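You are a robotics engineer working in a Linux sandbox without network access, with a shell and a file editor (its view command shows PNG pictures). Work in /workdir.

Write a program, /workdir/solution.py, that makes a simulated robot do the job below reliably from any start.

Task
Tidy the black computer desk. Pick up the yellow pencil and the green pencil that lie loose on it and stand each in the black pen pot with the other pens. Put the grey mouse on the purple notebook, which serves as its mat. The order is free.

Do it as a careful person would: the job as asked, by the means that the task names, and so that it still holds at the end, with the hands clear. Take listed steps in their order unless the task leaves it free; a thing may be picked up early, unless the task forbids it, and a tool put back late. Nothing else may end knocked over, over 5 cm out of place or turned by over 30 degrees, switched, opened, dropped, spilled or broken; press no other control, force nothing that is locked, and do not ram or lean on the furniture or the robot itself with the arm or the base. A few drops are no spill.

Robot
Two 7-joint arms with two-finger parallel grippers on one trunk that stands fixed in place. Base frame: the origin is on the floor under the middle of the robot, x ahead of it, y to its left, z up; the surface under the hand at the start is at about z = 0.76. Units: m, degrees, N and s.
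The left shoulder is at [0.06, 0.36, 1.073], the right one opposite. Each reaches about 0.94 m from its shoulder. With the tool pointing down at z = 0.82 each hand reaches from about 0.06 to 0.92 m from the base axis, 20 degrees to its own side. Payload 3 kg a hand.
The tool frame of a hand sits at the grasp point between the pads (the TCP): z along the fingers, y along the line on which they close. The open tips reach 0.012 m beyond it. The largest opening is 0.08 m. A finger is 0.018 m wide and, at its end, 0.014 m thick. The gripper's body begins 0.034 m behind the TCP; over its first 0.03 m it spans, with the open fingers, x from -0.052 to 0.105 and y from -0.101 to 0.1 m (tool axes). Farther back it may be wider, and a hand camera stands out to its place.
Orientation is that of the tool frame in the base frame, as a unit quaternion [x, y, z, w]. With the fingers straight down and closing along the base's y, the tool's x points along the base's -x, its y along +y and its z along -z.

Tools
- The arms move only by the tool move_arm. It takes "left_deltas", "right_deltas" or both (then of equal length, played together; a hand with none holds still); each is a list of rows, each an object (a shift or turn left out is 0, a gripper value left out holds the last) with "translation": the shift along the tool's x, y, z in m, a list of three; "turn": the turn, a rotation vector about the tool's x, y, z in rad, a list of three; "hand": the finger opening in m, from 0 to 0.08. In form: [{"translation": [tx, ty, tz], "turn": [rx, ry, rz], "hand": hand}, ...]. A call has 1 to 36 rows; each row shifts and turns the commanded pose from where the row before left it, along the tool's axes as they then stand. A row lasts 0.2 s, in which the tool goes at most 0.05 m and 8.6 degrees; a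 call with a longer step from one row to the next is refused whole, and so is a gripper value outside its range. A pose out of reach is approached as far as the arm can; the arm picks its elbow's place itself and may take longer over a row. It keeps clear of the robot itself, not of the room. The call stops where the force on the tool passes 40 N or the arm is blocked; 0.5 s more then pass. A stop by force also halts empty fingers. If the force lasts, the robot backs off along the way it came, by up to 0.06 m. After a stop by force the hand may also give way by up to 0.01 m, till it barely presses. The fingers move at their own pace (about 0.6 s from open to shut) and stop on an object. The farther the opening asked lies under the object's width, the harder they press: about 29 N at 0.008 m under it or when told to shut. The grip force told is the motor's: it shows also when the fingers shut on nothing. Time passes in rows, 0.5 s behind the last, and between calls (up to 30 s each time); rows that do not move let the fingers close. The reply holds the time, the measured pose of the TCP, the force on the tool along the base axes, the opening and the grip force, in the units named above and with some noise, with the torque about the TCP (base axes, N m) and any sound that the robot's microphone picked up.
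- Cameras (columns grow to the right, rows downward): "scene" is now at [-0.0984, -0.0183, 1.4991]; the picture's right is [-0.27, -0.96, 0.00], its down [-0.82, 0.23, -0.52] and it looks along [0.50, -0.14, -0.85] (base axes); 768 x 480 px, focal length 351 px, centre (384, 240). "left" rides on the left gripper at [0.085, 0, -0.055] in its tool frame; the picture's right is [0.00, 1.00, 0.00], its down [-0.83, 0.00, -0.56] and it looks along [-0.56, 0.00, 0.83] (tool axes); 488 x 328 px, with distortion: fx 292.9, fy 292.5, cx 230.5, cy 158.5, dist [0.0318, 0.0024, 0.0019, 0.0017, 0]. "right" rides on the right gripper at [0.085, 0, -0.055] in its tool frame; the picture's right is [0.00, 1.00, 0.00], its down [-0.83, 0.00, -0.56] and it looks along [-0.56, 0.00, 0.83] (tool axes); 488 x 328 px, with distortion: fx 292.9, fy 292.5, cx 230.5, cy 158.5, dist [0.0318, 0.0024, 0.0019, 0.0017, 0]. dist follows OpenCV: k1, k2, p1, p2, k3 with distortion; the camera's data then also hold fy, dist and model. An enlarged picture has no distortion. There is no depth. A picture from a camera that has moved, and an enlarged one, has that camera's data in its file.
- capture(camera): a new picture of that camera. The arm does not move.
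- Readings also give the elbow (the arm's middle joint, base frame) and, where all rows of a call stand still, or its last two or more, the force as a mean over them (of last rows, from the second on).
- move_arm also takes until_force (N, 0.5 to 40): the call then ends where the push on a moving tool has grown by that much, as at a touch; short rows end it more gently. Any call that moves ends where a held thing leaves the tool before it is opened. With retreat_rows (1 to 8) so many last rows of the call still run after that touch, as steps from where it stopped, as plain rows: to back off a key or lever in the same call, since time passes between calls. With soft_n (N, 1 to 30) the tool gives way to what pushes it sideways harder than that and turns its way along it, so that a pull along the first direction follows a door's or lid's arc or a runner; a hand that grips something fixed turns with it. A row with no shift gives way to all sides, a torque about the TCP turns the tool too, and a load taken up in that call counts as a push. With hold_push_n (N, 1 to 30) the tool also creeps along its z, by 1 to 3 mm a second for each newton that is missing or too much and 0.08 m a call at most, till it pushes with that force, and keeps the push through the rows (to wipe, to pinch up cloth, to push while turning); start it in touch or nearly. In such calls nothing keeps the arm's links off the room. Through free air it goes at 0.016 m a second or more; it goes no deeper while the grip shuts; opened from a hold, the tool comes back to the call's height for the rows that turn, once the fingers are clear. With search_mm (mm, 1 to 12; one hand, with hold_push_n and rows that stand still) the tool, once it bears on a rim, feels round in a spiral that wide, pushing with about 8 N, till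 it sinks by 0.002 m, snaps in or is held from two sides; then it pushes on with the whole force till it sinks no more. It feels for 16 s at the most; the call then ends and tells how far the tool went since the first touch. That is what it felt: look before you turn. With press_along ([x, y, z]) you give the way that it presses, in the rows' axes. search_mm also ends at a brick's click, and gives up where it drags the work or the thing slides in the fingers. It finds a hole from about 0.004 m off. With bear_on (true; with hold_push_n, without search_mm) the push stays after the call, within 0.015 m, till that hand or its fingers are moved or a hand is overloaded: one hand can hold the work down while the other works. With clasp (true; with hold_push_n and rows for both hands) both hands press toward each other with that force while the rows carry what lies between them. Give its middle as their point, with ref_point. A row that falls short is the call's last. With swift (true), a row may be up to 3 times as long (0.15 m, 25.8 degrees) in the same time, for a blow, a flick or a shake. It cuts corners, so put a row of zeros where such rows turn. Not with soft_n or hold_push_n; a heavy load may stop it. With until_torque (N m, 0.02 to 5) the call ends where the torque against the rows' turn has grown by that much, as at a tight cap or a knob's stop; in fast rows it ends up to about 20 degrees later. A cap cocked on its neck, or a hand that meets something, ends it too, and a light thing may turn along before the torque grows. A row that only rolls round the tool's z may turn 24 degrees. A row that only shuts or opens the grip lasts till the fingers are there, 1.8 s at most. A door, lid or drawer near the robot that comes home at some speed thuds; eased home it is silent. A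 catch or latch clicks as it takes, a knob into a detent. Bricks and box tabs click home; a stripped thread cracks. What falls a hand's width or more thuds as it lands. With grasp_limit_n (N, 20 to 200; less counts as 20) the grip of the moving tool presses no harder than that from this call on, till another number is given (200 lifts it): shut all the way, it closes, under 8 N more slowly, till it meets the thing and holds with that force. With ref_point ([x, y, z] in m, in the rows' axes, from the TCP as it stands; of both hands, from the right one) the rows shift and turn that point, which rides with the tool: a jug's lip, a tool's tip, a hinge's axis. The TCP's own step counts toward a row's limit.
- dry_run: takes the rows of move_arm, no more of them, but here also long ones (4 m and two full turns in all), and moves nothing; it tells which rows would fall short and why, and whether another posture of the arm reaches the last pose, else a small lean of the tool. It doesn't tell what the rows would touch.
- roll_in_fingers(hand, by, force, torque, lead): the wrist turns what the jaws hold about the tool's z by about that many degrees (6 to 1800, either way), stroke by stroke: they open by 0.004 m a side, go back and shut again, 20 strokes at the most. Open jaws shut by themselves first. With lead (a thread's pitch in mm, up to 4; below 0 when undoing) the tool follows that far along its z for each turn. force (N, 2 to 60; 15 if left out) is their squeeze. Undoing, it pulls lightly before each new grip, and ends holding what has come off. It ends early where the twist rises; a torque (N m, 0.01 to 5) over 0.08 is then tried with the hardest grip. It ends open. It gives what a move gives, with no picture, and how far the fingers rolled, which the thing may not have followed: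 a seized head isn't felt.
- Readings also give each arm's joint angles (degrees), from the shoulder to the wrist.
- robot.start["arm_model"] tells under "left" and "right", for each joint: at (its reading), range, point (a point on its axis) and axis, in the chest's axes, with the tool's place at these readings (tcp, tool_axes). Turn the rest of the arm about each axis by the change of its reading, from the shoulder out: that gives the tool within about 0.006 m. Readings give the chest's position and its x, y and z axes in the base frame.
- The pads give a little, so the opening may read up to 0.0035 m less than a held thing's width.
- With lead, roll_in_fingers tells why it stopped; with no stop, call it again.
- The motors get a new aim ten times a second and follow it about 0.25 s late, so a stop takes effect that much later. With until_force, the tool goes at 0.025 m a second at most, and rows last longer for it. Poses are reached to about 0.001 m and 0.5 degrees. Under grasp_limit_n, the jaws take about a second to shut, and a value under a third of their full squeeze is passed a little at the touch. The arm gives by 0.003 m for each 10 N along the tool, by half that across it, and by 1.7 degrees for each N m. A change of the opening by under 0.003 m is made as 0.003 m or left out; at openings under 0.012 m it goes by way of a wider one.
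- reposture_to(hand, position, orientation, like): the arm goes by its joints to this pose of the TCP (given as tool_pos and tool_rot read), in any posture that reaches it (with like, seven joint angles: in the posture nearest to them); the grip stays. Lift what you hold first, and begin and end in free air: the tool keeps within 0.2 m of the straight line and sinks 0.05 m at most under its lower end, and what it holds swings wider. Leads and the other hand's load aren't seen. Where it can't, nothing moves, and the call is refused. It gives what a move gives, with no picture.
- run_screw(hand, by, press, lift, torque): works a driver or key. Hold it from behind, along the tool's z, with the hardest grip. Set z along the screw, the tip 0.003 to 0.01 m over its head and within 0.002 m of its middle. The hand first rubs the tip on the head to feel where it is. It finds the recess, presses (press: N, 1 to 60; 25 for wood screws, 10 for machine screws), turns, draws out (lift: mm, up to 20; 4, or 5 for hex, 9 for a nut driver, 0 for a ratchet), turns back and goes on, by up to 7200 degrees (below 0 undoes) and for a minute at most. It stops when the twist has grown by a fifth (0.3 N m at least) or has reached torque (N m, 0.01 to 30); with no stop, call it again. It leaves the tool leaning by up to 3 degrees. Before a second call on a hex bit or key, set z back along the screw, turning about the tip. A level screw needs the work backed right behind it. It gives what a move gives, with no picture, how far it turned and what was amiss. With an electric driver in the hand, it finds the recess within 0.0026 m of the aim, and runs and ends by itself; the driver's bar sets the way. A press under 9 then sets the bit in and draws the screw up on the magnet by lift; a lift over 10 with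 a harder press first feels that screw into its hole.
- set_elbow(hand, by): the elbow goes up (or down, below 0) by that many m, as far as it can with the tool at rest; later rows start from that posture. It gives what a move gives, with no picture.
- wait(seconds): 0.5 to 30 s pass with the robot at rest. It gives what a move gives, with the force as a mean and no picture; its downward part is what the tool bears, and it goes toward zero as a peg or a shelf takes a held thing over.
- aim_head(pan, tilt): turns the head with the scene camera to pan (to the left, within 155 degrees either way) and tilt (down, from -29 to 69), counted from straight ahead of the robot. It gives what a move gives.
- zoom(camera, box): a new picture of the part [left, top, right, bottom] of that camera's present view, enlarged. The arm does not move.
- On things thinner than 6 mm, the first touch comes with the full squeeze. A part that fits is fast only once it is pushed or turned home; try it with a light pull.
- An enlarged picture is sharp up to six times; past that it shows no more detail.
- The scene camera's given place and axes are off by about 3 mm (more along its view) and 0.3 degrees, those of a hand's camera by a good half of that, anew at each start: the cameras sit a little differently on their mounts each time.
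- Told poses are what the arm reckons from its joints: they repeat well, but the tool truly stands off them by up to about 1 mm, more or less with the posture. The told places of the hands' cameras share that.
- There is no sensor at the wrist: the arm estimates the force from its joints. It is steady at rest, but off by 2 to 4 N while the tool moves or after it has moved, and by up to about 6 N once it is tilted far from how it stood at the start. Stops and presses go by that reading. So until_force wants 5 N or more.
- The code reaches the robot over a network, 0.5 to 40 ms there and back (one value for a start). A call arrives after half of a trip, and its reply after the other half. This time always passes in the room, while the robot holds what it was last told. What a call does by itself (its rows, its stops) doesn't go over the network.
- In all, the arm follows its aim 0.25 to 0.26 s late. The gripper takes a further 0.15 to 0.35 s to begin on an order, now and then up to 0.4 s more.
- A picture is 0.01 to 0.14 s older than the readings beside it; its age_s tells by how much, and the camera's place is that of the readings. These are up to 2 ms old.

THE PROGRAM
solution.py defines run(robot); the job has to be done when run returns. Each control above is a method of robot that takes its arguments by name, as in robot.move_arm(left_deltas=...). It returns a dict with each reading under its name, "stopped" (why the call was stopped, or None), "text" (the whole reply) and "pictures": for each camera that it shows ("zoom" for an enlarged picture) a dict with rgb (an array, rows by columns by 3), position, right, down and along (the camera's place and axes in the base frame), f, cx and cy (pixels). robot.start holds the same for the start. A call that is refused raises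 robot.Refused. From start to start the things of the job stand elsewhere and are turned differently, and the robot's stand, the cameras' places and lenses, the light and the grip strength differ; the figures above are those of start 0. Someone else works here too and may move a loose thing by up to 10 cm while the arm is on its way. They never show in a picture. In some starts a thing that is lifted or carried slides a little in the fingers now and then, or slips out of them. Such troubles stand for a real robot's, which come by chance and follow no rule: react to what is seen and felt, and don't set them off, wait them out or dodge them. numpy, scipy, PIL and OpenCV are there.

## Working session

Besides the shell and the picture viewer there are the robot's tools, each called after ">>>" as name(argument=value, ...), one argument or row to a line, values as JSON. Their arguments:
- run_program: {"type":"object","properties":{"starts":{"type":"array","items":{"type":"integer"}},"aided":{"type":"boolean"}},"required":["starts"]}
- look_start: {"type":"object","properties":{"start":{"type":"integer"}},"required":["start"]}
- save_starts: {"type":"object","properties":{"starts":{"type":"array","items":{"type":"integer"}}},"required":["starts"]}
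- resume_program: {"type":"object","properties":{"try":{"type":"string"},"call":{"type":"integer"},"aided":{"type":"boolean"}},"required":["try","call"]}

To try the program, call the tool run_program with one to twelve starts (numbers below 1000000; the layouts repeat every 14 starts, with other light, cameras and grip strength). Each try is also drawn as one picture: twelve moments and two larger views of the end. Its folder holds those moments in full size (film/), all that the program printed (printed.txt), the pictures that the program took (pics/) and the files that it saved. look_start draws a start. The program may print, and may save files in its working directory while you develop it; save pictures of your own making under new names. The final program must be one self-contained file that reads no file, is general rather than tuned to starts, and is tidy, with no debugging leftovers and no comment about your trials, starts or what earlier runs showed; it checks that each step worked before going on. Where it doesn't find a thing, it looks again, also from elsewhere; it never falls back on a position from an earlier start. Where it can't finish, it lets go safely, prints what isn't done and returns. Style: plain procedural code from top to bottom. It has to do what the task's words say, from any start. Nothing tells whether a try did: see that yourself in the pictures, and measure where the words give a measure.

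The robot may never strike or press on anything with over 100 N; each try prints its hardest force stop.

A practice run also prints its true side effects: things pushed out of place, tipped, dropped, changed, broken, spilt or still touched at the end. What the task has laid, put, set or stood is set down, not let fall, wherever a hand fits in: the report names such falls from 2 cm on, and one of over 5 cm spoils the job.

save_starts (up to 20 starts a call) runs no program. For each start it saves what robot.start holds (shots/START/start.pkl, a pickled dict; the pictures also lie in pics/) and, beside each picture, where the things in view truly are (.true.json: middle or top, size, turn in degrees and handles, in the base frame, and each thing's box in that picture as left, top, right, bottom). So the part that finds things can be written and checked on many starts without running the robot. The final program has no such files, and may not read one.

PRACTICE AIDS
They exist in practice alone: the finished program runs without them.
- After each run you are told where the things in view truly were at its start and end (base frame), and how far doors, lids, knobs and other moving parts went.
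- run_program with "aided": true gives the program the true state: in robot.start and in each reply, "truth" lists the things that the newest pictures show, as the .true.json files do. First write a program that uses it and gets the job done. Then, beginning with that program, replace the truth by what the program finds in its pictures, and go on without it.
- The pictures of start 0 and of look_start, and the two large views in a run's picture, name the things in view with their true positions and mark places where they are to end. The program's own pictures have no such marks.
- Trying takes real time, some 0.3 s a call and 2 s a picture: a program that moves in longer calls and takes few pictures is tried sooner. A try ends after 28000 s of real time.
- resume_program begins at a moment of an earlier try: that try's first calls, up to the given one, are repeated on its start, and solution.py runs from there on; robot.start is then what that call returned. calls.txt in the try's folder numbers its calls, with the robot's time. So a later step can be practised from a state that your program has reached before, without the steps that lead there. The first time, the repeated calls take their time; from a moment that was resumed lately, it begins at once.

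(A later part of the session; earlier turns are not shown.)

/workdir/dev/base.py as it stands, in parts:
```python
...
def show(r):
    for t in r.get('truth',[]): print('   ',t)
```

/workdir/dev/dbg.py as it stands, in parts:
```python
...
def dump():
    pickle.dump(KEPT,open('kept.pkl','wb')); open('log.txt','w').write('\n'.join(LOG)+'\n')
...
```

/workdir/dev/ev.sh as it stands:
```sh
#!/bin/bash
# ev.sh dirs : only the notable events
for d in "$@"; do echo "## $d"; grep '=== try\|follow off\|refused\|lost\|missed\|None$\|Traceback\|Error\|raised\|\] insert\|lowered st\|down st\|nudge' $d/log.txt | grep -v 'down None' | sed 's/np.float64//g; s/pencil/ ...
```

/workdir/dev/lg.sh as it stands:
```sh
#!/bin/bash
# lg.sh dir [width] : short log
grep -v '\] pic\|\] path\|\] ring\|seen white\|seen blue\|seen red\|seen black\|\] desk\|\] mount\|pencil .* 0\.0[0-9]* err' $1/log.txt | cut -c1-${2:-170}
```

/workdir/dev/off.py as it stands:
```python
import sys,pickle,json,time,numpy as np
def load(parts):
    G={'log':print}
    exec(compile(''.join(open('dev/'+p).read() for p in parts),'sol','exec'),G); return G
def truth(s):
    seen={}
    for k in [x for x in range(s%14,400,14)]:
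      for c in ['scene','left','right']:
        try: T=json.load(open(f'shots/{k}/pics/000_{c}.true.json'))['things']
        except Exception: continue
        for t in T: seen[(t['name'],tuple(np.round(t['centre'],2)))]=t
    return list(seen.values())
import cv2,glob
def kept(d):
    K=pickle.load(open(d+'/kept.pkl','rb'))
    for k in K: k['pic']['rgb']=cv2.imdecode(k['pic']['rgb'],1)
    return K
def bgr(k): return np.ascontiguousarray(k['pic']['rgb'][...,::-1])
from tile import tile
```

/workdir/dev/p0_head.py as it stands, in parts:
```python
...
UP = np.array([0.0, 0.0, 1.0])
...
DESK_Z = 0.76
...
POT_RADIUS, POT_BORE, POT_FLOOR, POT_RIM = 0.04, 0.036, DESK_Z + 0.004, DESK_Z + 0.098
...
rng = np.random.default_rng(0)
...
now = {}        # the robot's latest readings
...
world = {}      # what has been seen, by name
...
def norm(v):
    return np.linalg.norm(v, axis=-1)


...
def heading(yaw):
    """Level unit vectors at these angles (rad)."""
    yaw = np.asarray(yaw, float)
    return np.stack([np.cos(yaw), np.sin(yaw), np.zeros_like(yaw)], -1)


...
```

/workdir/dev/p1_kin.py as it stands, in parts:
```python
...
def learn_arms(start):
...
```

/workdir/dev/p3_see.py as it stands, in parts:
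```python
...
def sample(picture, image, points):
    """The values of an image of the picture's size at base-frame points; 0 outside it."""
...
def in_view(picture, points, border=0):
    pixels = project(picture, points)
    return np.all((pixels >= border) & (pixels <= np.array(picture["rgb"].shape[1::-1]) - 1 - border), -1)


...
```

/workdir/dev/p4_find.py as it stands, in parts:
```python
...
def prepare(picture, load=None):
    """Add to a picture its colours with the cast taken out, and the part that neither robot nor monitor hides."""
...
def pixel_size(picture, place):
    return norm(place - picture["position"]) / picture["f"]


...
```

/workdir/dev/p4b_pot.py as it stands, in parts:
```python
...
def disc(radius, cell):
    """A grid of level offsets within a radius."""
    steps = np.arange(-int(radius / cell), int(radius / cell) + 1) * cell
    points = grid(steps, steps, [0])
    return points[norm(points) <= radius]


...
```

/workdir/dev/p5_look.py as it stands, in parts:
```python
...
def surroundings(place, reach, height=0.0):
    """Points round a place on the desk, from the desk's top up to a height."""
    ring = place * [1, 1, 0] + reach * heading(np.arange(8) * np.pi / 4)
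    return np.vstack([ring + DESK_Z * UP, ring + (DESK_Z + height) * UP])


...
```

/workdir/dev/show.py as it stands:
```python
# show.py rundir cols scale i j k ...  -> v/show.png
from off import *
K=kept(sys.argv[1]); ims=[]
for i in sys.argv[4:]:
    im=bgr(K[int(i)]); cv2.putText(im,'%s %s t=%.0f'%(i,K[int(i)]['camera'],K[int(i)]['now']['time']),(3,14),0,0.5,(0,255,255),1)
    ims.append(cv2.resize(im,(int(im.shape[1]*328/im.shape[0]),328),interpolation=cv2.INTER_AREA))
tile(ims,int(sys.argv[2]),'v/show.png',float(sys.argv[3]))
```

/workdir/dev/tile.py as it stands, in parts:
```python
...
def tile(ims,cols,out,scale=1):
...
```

```bash
cd /workdir; dev/ev.sh runs/014_*
```

```text
## runs/014_start0
 [8] notebook fit 0.64 None [8] seen yellow None [8] seen green None
[8] === try yellow [86] insert {'line': 0.0044, 'close': 0.0073, 'gap': 0.013} lean 19.2 cost 6.32 2.21
[135] === try green [170] seen green None [229] insert {'line': 0.0056, 'close': 0.0101, 'gap': 0.0604} lean 4.9 cost 3.71 2.72 [315] insert {'line': 0.0028, 'close': 0.0046, 'gap': 0.0287} lean 9.7 cost 7.59 4.66 [319] insert {'line': 0.0043, 'close': 0.0137, 'gap': 0.045} lean 12.3 cost 4.42 4.42 [343] seen pot None
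[356] === try mouse [375] notebook fit 0.83 None [400] seen mouse None x3
[447] === try mouse [468] notebook fit 0.93 None
[523] === try mouse [540] notebook fit 0.89 None [575] notebook fit 0.71 None
## runs/014_start3
 [9] notebook fit 0.65 None [9] seen green None
[9] === try yellow [54] lost yellow [0.404 0.01 0.843] [55] follow off [ 35. 7. 9. 136. -4. 40. -65.] [ 31.4 16.5 12.5 134.8 3.8 35.2 -54.4] l held thing
[74] === try yellow
[88] === try green [132] insert {'line': 0.0016, 'close': 0.0271, 'gap': 0.0392} lean 3.9 cost 6.67 5.73 [135] insert {'line': 0.0016, 'close': 0.0359, 'gap': 0.0394} lean 3.9 cost 6.67 5.06
[170] === try mouse [185] notebook fit 0.79 None [233] follow off [ -4. 42. 13. 98. -13. 41. -10.] [ -3.8 41.4 12.5 97.3 -12.7 42. -10. ] l held thing
[233] === try mouse [244] notebook fit 0.49 None [277] notebook fit 0.65 None
[277] === try yellow
## runs/014_start4
 [8] notebook fit 0.64 None [8] seen green None
[8] === try yellow [19] seen pot None [70] refused [-13. -3. 49. 170. -42. 12. 5.] it found no way there; nothing moved [85] refused [ 113. -50. -81. 166. -71. 54. -165.] it found no way there; nothing moved [85] refused [ 93. -16. -82. 163. -94. 13. -139.] it found no way there; nothing moved
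[85] === try yellow [127] seen yellow None [165] insert {'line': 0.0061, 'close': 0.0047, 'gap': 0.0233} lean 3.6 cost 5.07 3.48 [170] insert {'line': 0.0061, 'close': 0.015, 'gap': 0.0264} lean 3.5 cost 3.09 2.49
[214] === try green [292] insert {'line': 0.0035, 'close': 0.0069, 'gap': 0.023} lean 4.0 cost 5.99 5.99 [326] seen pot None x2 [411] insert {'line': 0.0086, 'close': 0.0076, 'gap': 0.0379} lean 3.6 cost 2.39 1.96 [414] insert {'line': 0.0086, 'close': 0.0117, 'gap': 0.0382} lean 3.6 cost 1.71 1.48 [435] seen pot None
[473] === try mouse [492] notebook fit 0.61 None [525] follow off [ 9. 4. 2. 160. 10. 25. -163.] [ 8.2 4.3 3.4 160. 9.6 24.9 -162.3
[525] === try mouse [541] notebook fit 0.67 None [612] notebook fit 0.53 None
## runs/014_start5
 [7] seen keyboard None [7] notebook fit 0.3 None [7] seen notebook None [7] seen mouse None x2 [7] seen yellow None [7] seen green None [7] seen mouse None [25] notebook fit 0.12 None [25] seen notebook None [27] notebook fit 0.6 None [29] seen mouse None x2
[32] === try yellow [106] insert {'line': 0.0047, 'close': 0.0072, 'gap': 0.0175} lean 11.4 cost 5.22 4.27
[137] === try green [195] insert {'line': 0.0059, 'close': 0.0011, 'gap': 0.0316} lean 5.5 cost 6.89 5.21 [195] held None
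[228] === try mouse [246] notebook fit 0.86 None
[282] === try mouse [301] notebook fit 0.93 None
[334] === try mouse [350] notebook fit 0.9 None
[383] === try mouse [405] notebook fit 0.93 None
[440] === try mouse [455] notebook fit 0.9 None
[488] === try mouse [504] notebook fit 0.9 None
[540] === try mouse [560] notebook fit 0.93 None
[595] === try mouse [614] notebook fit 0.93 None [651] refused [ 88. -15. -104. 118. -38. 99. -27.] it found no way there; nothing moved [677] notebook fit 0.69 None
## runs/014_start6
 [9] notebook fit 0.63 None [9] seen green None
[9] === try yellow [75] insert {'line': 0.0099, 'close': 0.0079, 'gap': 0.0411} lean 2.9 cost 1.49 1.21
[113] === try green [196] insert {'line': 0.0066, 'close': 0.0049, 'gap': 0.0423} lean 3.6 cost 4.51 2.9 [199] insert {'line': 0.0066, 'close': 0.0056, 'gap': 0.0475} lean 3.6 cost 4.21 2.77
[230] === try mouse [250] notebook fit 0.81 None
[308] === try mouse [325] notebook fit 0.84 None [363] notebook fit 0.65 None
## runs/014_start7
 [7] notebook fit 0.66 None [7] seen green None
[7] === try yellow [68] insert {'line': 0.0104, 'close': 0.0108, 'gap': 0.0182} lean 3.5 cost 1.55 1.08
[112] === try green [161] insert {'line': 0.0044, 'close': 0.0025, 'gap': 0.0358} lean 8.0 cost 6.94 3.42
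[202] === try mouse [221] notebook fit 0.85 None [283] notebook fit 0.69 None
```

```bash
cd /workdir; dev/lg.sh runs/014_start3 140 | sed -n '12,40p'; echo; grep -v '\] pic' runs/014_start5/log.txt | awk -F'[][]' '$2>=228 && ($2<335 || $2>594)' | sed 's/np.float64//g' | cut -c1-190
```

```text
[33] seen yellow pencil [0.372 0.057 0.764] 0 err [0 1 0] yaw -1 tilt 0
[33] lies 0.138 0.0307
[38] seen yellow pencil [0.373 0.056 0.764] 0 err [1 0 0] yaw -1 tilt 0
[38] grasp 0 0.0 0.0
[42] touch 6 stopped in row 10 (left hand): the force [ 0.1 -0.2  1.6] [-0.7, 1.6, 1.1]
[43] shut 0.0068 25.4
[45] inhand yellow pencil true [70.5 -1.2 23.4] model [71.   0.  22.8] w 0.0068 tilt 0 z [0.78, 0.787]
[45] held [[-0.0, 0.0, -0.0], [-0.0, -1.0, 1.0]]
[54] lost yellow pencil [0.404 0.01  0.843]
[55] follow off [ 35.   7.   9. 136.  -4.  40. -65.] [ 31.4  16.5  12.5 134.8   3.8  35.2 -54.4] stopped (left hand): the held thing left th
[74] seen pot [ 0.61  -0.075  0.76 ] 0 err [ 0 -1] yaw -76 tilt 0
[74] === try yellow pencil
[83] arms yellow pencil []
[88] seen yellow pencil [0.4   0.068 0.764] 0 err [1 1 0] yaw 0 tilt 18
[88] lies 0.1365 0.0079
[88] === try green pencil
[90] arms green pencil [(np.float64(8.027669983084534), 'left'), (np.float64(10.695736623006244), 'right')]
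[95] seen green pencil [0.544 0.389 0.764] 0 err [ 0 -1  0] yaw -0 tilt 0
[95] lies 0.1355 0.0736
[98] seen green pencil [0.544 0.39  0.764] 0 err [0 0 0] yaw -0 tilt 0
[98] grasp 80 1.0 0.0
[102] touch 6 stopped in row 10 (left hand): the force [-0.4 -0.2  2. ] [-1.1, 0.4, -0.3]
[104] shut 0.0065 25.7
[105] inhand green pencil true [64.7 -0.5 22.2] model [65.3  0.  22.5] w 0.0065 tilt 1 z [0.78, 0.788]
[105] held [[5.0, -0.0, 1.0], [6.0, 0.0, -4.0]]
[132] insert {'line': 0.0016, 'close': 0.0271, 'gap': 0.0392} lean 3.9 cost 6.67 5.73
[132] inhand green pencil true [65.  -0.1 23.2] model [71.2  0.2 21.3] w 0.0061 tilt 92 z [0.96, 1.133]
[132] held [[11.0, 0.0, 2.0], [11.0, -1.0, 4.0]]
[135] insert {'line': 0.0016, 'close': 0.0359, 'gap': 0.0394} lean 3.9 cost 6.67 5.06

[228] ring [ 0.462  -0.6847  0.76  ] 0.98
[228] seen white [ 0.469 -0.692  0.831] 0.82 err [-3  5  0] yaw -22 tilt 90
[228] seen blue [ 0.439 -0.664  0.834] 0.83 err [-4 -1 -1] yaw 162 tilt 97
[228] seen red [ 0.469 -0.654  0.834] 0.77 err [ 1  2 -1] yaw -177 tilt 83
[228] seen black [ 0.452 -0.716  0.834] 0.5 err [-2 -5 -1] yaw 79 tilt 91
[228] seen yellow pencil [ 0.432 -0.689  0.848] 0.44 err [-2  3  1] yaw 1 tilt 108
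[228] seen green pencil [ 0.436 -0.701  0.851] 0.25 err [-1  1  2] yaw -20 tilt 99
[228] seen pot [ 0.462 -0.684  0.76 ] 0 err [0 0] yaw -135 tilt 0
[228] mount right [-0.1  0.1  0.1]
[228] === try mouse
[228] path right [((2.0), 0, 6)]
[236] path left [((3.4), 0, 1)]
[238] seen mouse [ 0.177 -0.74   0.76 ] 1.03 err [4 0] yaw 1 tilt 0
[238] mouse plan [(100, 'left', [7.4, 7.4, 7.4, 7.4, 7.4, 7.4, 7.4, 7.4, 7.4]), ((7.2), 'right', [100.0, 100.0, 100.0, 100.0, 100.0, 100.0, 5.9, 100.0, 4.9])]
[238] path right [((1.8), 0, 2)]
[246] notebook fit 0.86 None
[246] seen notebook [ 0.7   -0.686  0.76 ] 0.86 err [2 3] yaw 0 tilt 0
[248] path right [((4.8), 0, 7)]
[257] seen mouse [ 0.174 -0.739  0.76 ] 1.16 err [1 1] yaw -1 tilt 0
[257] path right [((7.5), 0, 4)]
[264] seen mouse [ 0.174 -0.74   0.76 ] 1.16 err [1 0] yaw -1 tilt 0
[268] down None
[269] shut 0.0628 22.0
[271] path right []
[271] path right [((14.4), 0, 2)]
[280] touch 6 stopped in row 11 (right hand): the forc [-0.1 -0.6  3. ] [-0.4, 2.3, 0.8]
[282] === try mouse
[282] path right [((3.3), 0, 7)]
[290] mouse plan [(100, 'left', [7.5, 7.5, 7.5, 7.5, 7.5, 7.5, 7.5, 7.5, 7.5]), ((6.9), 'right', [100.0, 100.0, 100.0, 100.0, 100.0, 100.0, 100.0, 100.0, 5.0])]
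[290] path right [((4.7), 0, 7)]
[301] notebook fit 0.93 None
[301] seen notebook [ 0.699 -0.686  0.76 ] 0.93 err [1 3] yaw 0 tilt 0
[302] path right [((5.1), 0, 7)]
[311] seen mouse [ 0.156 -0.727  0.76 ] 1.17 err [0 1] yaw -1 tilt 0
[311] path right [((6.8), 0, 1)]
[315] seen mouse [ 0.156 -0.727  0.76 ] 1.16 err [0 1] yaw -1 tilt 0
[319] down None
[321] shut 0.0628 21.5
[322] path right []
[322] path right [((14.4), 0, 2)]
[331] touch 6 stopped in row 11 (right hand): the forc [0.3 0.1 2.9] [-1.1, 2.1, 0.5]
[334] === try mouse
[334] path right [((3.2), 0, 7)]
[595] === try mouse
[595] path right [((3.2), 0, 7)]
[602] mouse plan [(100, 'left', [7.0, 7.0, 7.0, 7.0, 7.0, 7.0, 7.0, 7.0, 7.0]), ((6.3), 'right', [100.0, 100.0, 100.0, 100.0, 100.0, 100.0, 100.0, 100.0, 4.5])]
[602] path right [((4.9), 0, 7)]
[614] notebook fit 0.93 None
[614] seen notebook [ 0.699 -0.686  0.76 ] 0.93 err [1 3] yaw 0 tilt 0
[616] path right [((5.0), 0, 7)]
[624] seen mouse [ 0.157 -0.726  0.76 ] 1.17 err [1 1] yaw -1 tilt 0
[624] path right [((6.2), 0, 1)]
[628] seen mouse [ 0.157 -0.727  0.76 ] 1.16 err [1 0] yaw -1 tilt 0
[632] down None
[634] shut 0.0632 21.5
[636] path right [((84.9), 1, 20)]
[651] refused [  88.  -15. -104.  118.  -38.   99.  -27.] it found no way there; nothing moved
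[651] path right [((50.9), 0, 16)]
[668] notebook fit 0.41 0.39
[668] inhand mouse true [8.5 0.4 9. ] model [3.7 0.2 2. ] w 0.0632 tilt 0 z [0.803, 0.841]
[668] seen notebook [ 0.699 -0.686  0.76 ] 0.93 err [1 3] yaw 0 tilt 0
[672] touch 6 None [0.6 0.1 2.7] [3.7, -2.9, 1.8]
[676] path right [((1.6), 0, 1)]
[677] seen mouse [ 0.689 -0.67   0.773] 1.16 err [-2  3] yaw 1 tilt 0
[677] notebook fit 0.69 None
[677] seen notebook [ 0.699 -0.686  0.76 ] 0.69 err [1 3] yaw 0 tilt 0
[677] path right [((3.0), 0, 6)]
```

```bash
cd /workdir; grep -B6 'seen pot None' runs/014_start0/log.txt runs/014_start4/log.txt | grep -v path | cut -d/ -f2- | cut -c1-90 | sed 's/log.txt//'; grep -i 'stop\|force' runs/014_start5/calls.txt | head -3; awk -F'[][]' '$2>228 && $2<330' runs/014_start0/log.txt | grep -v '\] pic\|\] path\|seen [wbr]' | cut -c1-130
```

```text
014_start0/-[330] pot check 1.07 1.07 [ 5. -3.  0.] clear 1.0
014_start0/-[343] pic 56 right 
014_start0/-[343] ring [ 0.5528 -0.2965  0.76  ] 0.32
014_start0/-[343] pic 57 right 
014_start0/-[343] ring [ 0.5563 -0.2655  0.76  ] 0.34
014_start0/:[343] seen pot None
--
014_start4/-[8] arms yellow pencil [(np.float64(4.652045234389114), 'left'), (np.fl
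014_start4/-[19] pic 4 right 
014_start4/-[19] ring [ 0.5035 -0.1078  0.76  ] 0.66
014_start4/-[19] pic 5 right 
014_start4/-[19] ring [ 0.4298 -0.1586  0.76  ] 0.64
014_start4/:[19] seen pot None
--
014_start4/-[303] pot check 0.67 0.93 [-83.  15.   0.] clear 0.58
014_start4/-[326] pic 53 right 
014_start4/-[326] ring [ 0.5041 -0.1093  0.76  ] 0.68
014_start4/-[326] pic 54 right 
014_start4/-[326] ring [ 0.5785 -0.0405  0.76  ] 0.46
014_start4/:[326] seen pot None
--
014_start4/-[335] seen pot [ 0.504 -0.104  0.76 ] 0 err [-2  5] yaw -101 tilt 0
014_start4/-[345] pic 56 right 
014_start4/-[345] ring [ 0.5036 -0.1084  0.76  ] 0.67
014_start4/-[345] pic 57 right 
014_start4/-[345] ring [ 0.4958 -0.1531  0.76  ] 0.46
014_start4/:[345] seen pot None
--
014_start4/-[426] pot check 0.98 0.99 [-78.  12.   0.] clear 0.75
014_start4/-[435] pic 71 right 
014_start4/-[435] ring [ 0.5051 -0.1091  0.76  ] 0.58
014_start4/-[435] pic 72 right 
014_start4/-[435] ring [ 0.5008 -0.1086  0.76  ] 0.59
014_start4/:[435] seen pot None
[229] insert {'line': 0.0056, 'close': 0.0101, 'gap': 0.0604} lean 4.9 cost 3.71 2.72
[229] inhand green pencil true [68.7  0.4 21.8] model [66.7  0.  21.3] w 0.0062 tilt 94 z [0.953, 1.126]
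[229] held [[1.0, 0.0, 0.0], [1.0, -1.0, 1.0]]
[229] pot check 1.25 1.25 [ 5. -3.  0.] clear 1.0
[237] lowered None [-1.9, -0.5, -3.1]
[240] touch 6 stopped in row 11 (right hand): the forc [ 0.9 -0.1  4.9] [-1.3, -0.7, -4.6]
[240] inhand green pencil true [68.1 -0.3 21.2] model [66.7  0.  21.3] w 0.0062 tilt 93 z [0.764, 0.936]
[240] pot check 0.66 0.94 [-75.  35.   0.] clear 0.58
[263] ring [ 0.56   -0.3218  0.76  ] 0.81
[271] ring [ 0.56   -0.3228  0.76  ] 0.71
[283] ring [ 0.5615 -0.3228  0.76  ] 0.91
[292] ring [ 0.56   -0.3223  0.76  ] 0.97
[292] seen yellow pencil [ 0.569 -0.3    0.842] 0.36 err [2 2 4] yaw -168 tilt 122
[292] seen pot [ 0.56  -0.322  0.76 ] 0 err [ 0 -1] yaw -8 tilt 0
[292] mount right [ 0.2 -0.2  0.6]
[315] insert {'line': 0.0028, 'close': 0.0046, 'gap': 0.0287} lean 9.7 cost 7.59 4.66
[315] inhand green pencil true [68.1 -0.3 21.8] model [66.7  0.  21.3] w 0.0062 tilt 89 z [0.951, 1.122]
[315] held [[12.0, 0.0, 2.0], [12.0, -0.0, -0.0]]
[319] insert {'line': 0.0043, 'close': 0.0137, 'gap': 0.045} lean 12.3 cost 4.42 4.42
[319] inhand green pencil true [68.1  0.2 21.8] model [78.5 -0.  22.3] w 0.0062 tilt 94 z [0.96, 1.13]
[319] held [[1.0, 0.0, -0.0], [0.0, -0.0, 3.0]]
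[319] pot check 1.26 1.26 [ 5. -3.  0.] clear 1.0
[328] lowered None [-0.3, -0.3, -2.6]
```

```bash
cd /workdir; python3 dev/show.py runs/014_start4 4 0.8 4 5 53 71; cp v/show.png v/s1.png;  python3 dev/show.py runs/014_start0 4 0.8 54 55 56 57; python3 -c "
import cv2,numpy as np
a,b=cv2.imread('v/s1.png'),cv2.imread('v/show.png'); w=max(a.shape[1],b.shape[1]); cv2.imwrite('v/show.png',np.vstack([np.pad(x,((0,0),(0,w-x.shape[1]),(0,0))) for x in (a,b)]))"
```

```text
(no output)
```

View /workdir/v/show.png

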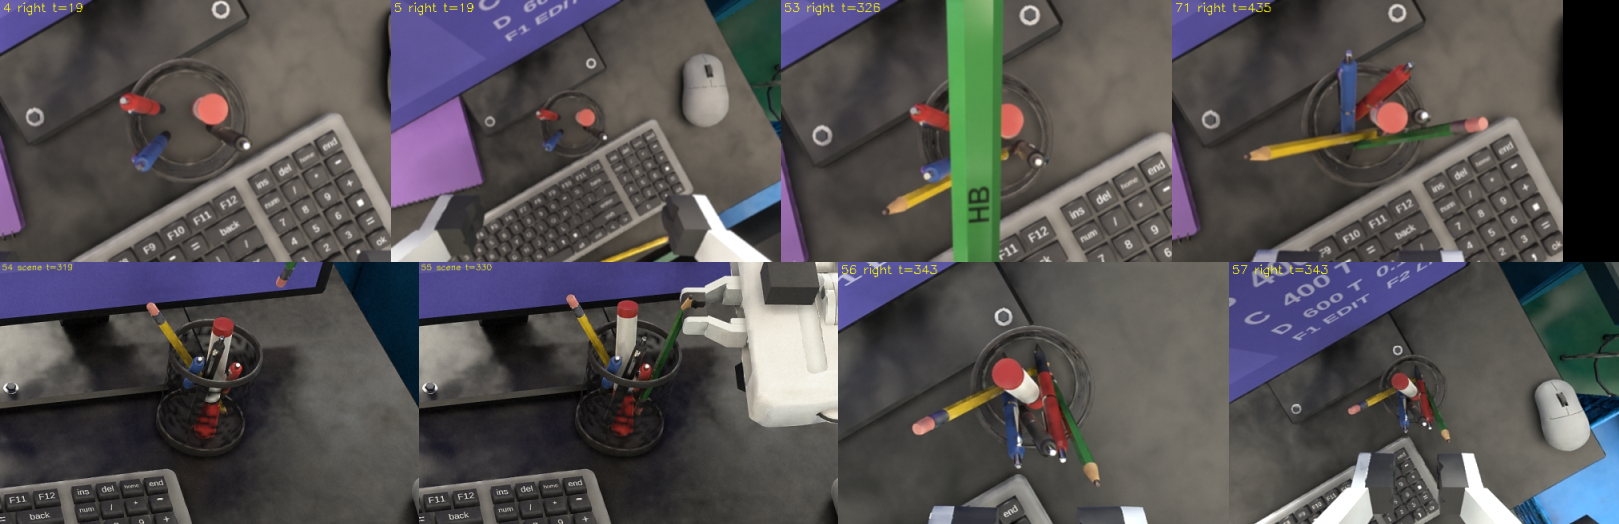

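```bash
cd /workdir; cat > dev/t18.py <<'E'
from off import *
import os
G=load(['p0_head.py','dbg.py','p1_kin.py','p2_move.py','p3_see.py','p4_find.py','p4b_pot.py','p5_look.py','p6_survey.py']); G['log']=lambda *a:0; globals().update(G)
if not os.path.exists('v/pots.pkl'):
    S=[]
    for d in sorted(glob.glob('runs/009_*')[::2]+glob.glob('runs/010_*')[::2]+glob.glob('runs/013_*')+glob.glob('runs/014_*')):
        s=int(d.split('start')[1]); learn_arms(pickle.load(open(f'shots/{s}/start.pkl','rb')))
        for i,k in enumerate(kept(d)):
            T=[t for t in (k['truth'] or []) if t['name']=='pen pot']
            if not T or 'desk' not in k['world']: continue
            c=np.r_[T[0]['centre'][:2],0.76]; p=k['pic']
            if not in_view(p,surroundings(c,0.05,0.1)).all() or pixel_size(p,c)>0.0016: continue
            if k['camera']!='scene' and norm(p['position']-c)>0.5: continue
            world.clear(); world.update(k['world']); now.update(k['now']); prepare(p)
            vis=sample(p,p['clear'],c+POT_RADIUS*heading(np.arange(12)*np.pi/6)+0.098*UP).mean()
            if vis<0.9 or p['f']<400 and rng.random()<0.6: continue
            S.append((d[5:],i,k['camera'],c,{a:(b.astype(np.float16) if a in('light','clear') else b) for a,b in p.items() if a not in('hsv','colour')}))
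    pickle.dump(S,open('v/pots.pkl','wb'))
S=pickle.load(open('v/pots.pkl','rb'))
for x in S: x[4]['light']=x[4]['light'].astype(np.float32); x[4]['clear']=x[4]['clear'].astype(np.float32)
def v2(picture,centres,n=72,sc=0.05,run=3,low=-0.3):
    radial=heading(np.arange(n)*2*np.pi/n); tangent=np.cross(UP,radial); total=0
    for radius,z,weight in ((POT_RADIUS,POT_RIM-0.001,1),(POT_RADIUS-0.003,POT_RIM,0.7),(POT_RADIUS,DESK_Z+0.002,0.4)):
        ring=centres[...,None,:]*[1,1,0]+radius*radial+z*UP
        across,along=(sample(picture,picture['light'],ring+step)-sample(picture,picture['light'],ring-step) for step in (0.001*radial,0.001*tangent))
        across=np.abs(ndimage.uniform_filter1d(across,run,mode='wrap')); along=ndimage.uniform_filter1d(np.abs(along),run,mode='wrap')
        total=total+weight*np.mean(np.clip((across-1.5*along)/(across+along+sc),low,1)*sample(picture,picture['clear'],ring),-1)
    return total
def test(f,name):
    R=[]
    for d,i,cam,c,p in S[::STEP]:
        C=c+disc(0.07,0.0025); sc=f(p,C); dist=norm(C-c)
        near=C[np.argmax(np.where(dist<0.008,sc,-9))]+disc(0.002,0.0005); s2=f(p,near)
        R.append((s2.max(),sc[dist<0.008].max(),sc[dist>0.014].max(),norm(near[s2.argmax()]-c)*1000,cam=='scene',p['f']>400))
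    R=np.array(R)
    for lab,m in (('hand zoom',(R[:,4]==0)&(R[:,5]==1)),('hand full',(R[:,4]==0)&(R[:,5]==0)),('scene',R[:,4]==1)):
        r=R[m]; print(name,lab,len(r),'true',np.percentile(r[:,0],[0,5,50]).round(2),'false',np.percentile(r[:,2],[50,95,100]).round(2),'margin',np.percentile(r[:,1]-r[:,2],[0,5,50]).round(2),'err',np.percentile(r[:,3],[50,100]).round(1))
STEP=2
if __name__=='__main__':
  if sys.argv[1]=='a':
    test(ring_score,'old'); test(v2,'v2')
  else:
    test(lambda p,c:v2(p,c,sc=0.03,low=0),'low0'); test(lambda p,c:v2(p,c,48,0.02,1,0),'run1')
E
time python3 dev/t18.py a > v/a.txt & sleep 75; python3 dev/t18.py b; wait; cat v/a.txt
```

```text
Traceback (most recent call last):
  File "/workdir/dev/t18.py", line 10, in <module>
    if not T or 'desk' not in k['world']: continue
                              ~^^^^^^^^^
KeyError: 'world'

real	0m0.441s
user	0m0.507s
sys	0m0.083s
Traceback (most recent call last):
  File "/workdir/dev/t18.py", line 10, in <module>
    if not T or 'desk' not in k['world']: continue
                              ~^^^^^^^^^
KeyError: 'world'
```

```bash
cd /workdir; sed -i "s/if not T or 'desk' not in k\['world'\]: continue/k.setdefault('world',{})\n            if not T: continue/" dev/t18.py; sed -i "s/if sys.argv\[1\]=='a':/if sys.argv[1]=='n': print(len(S))\n  elif sys.argv[1]=='a':/" dev/t18.py; export OMP_NUM_THREADS=1; python3 dev/t18.py n && { python3 dev/t18.py a > v/a.txt & python3 dev/t18.py b; wait; cat v/a.txt; }
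```

```text
226
low0 hand zoom 89 true [0.51 0.61 0.77] false [0.33 0.4  0.48] margin [0.07 0.19 0.37] err [2.1 5.3]
low0 hand full 4 true [0.52 0.53 0.58] false [0.32 0.36 0.37] margin [0.09 0.11 0.25] err [2.3 2.5]
low0 scene 20 true [0.63 0.69 0.81] false [0.33 0.53 0.57] margin [-0.02  0.07  0.36] err [5.1 9.1]
run1 hand zoom 89 true [0.67 0.75 0.92] false [0.5  0.59 0.62] margin [0.12 0.19 0.34] err [2.1 5.6]
run1 hand full 4 true [0.71 0.72 0.8 ] false [0.5  0.52 0.52] margin [0.15 0.16 0.26] err [1.6 2.1]
run1 scene 20 true [0.86 0.87 0.97] false [0.53 0.77 0.78] margin [0.08 0.11 0.31] err [5.1 9.5]
old hand zoom 89 true [0.68 0.84 1.12] false [0.56 0.72 0.84] margin [0.04 0.14 0.47] err [2.2 5.6]
old hand full 4 true [0.74 0.76 0.87] false [0.59 0.69 0.7 ] margin [0.17 0.17 0.2 ] err [2.2 3.9]
old scene 20 true [0.94 1.02 1.18] false [0.59 0.85 0.94] margin [0.09 0.13 0.42] err [6.1 9.2]
v2 hand zoom 89 true [0.23 0.35 0.55] false [0.05 0.12 0.22] margin [0.01 0.19 0.43] err [2.1 5.3]
v2 hand full 4 true [0.28 0.29 0.34] false [0.05 0.11 0.12] margin [0.1  0.12 0.3 ] err [2.3 2.5]
v2 scene 20 true [0.4  0.47 0.6 ] false [0.06 0.25 0.29] margin [-0.04  0.13  0.42] err [4.8 9.2]
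```

```bash
cd /workdir; cat > dev/t19.py <<'E'
from t18 import *
ims=[]
for d,i in (('runs/014_start0',56),('runs/014_start4',4),('runs/014_start4',71)):
    k=kept(d)[i]; s=int(d.split('start')[1]); learn_arms(pickle.load(open(f'shots/{s}/start.pkl','rb')))
    world.clear(); world.update(k['world']); now.update(k['now']); p=prepare(k['pic']); c=world['pot']['at']
    C=c+disc(0.03,0.002)
    for f in (ring_score,lambda p,c:v2(p,c,sc=0.03,low=0)):
        sc=f(p,C); b=C[sc.argmax()]; print(i,((b-c)*1000).round(),sc.max().round(2),sc[norm(C-b)>0.012].max().round(2))
    im=bgr(k); im[...,0]=np.where(p['clear']>0,im[...,0],255); ims.append(im)
tile(ims,3,'v/show.png',0.8)
E
python3 dev/t19.py
```

```text
56 [-2.  0.  0.] 0.3 0.29
56 [-2. -2.  0.] 0.21 0.12
4 [4. 2. 0.] 0.64 0.39
4 [4. 2. 0.] 0.44 0.17
71 [-4. -2.  0.] 0.56 0.36
71 [0. 0. 0.] 0.38 0.18
```

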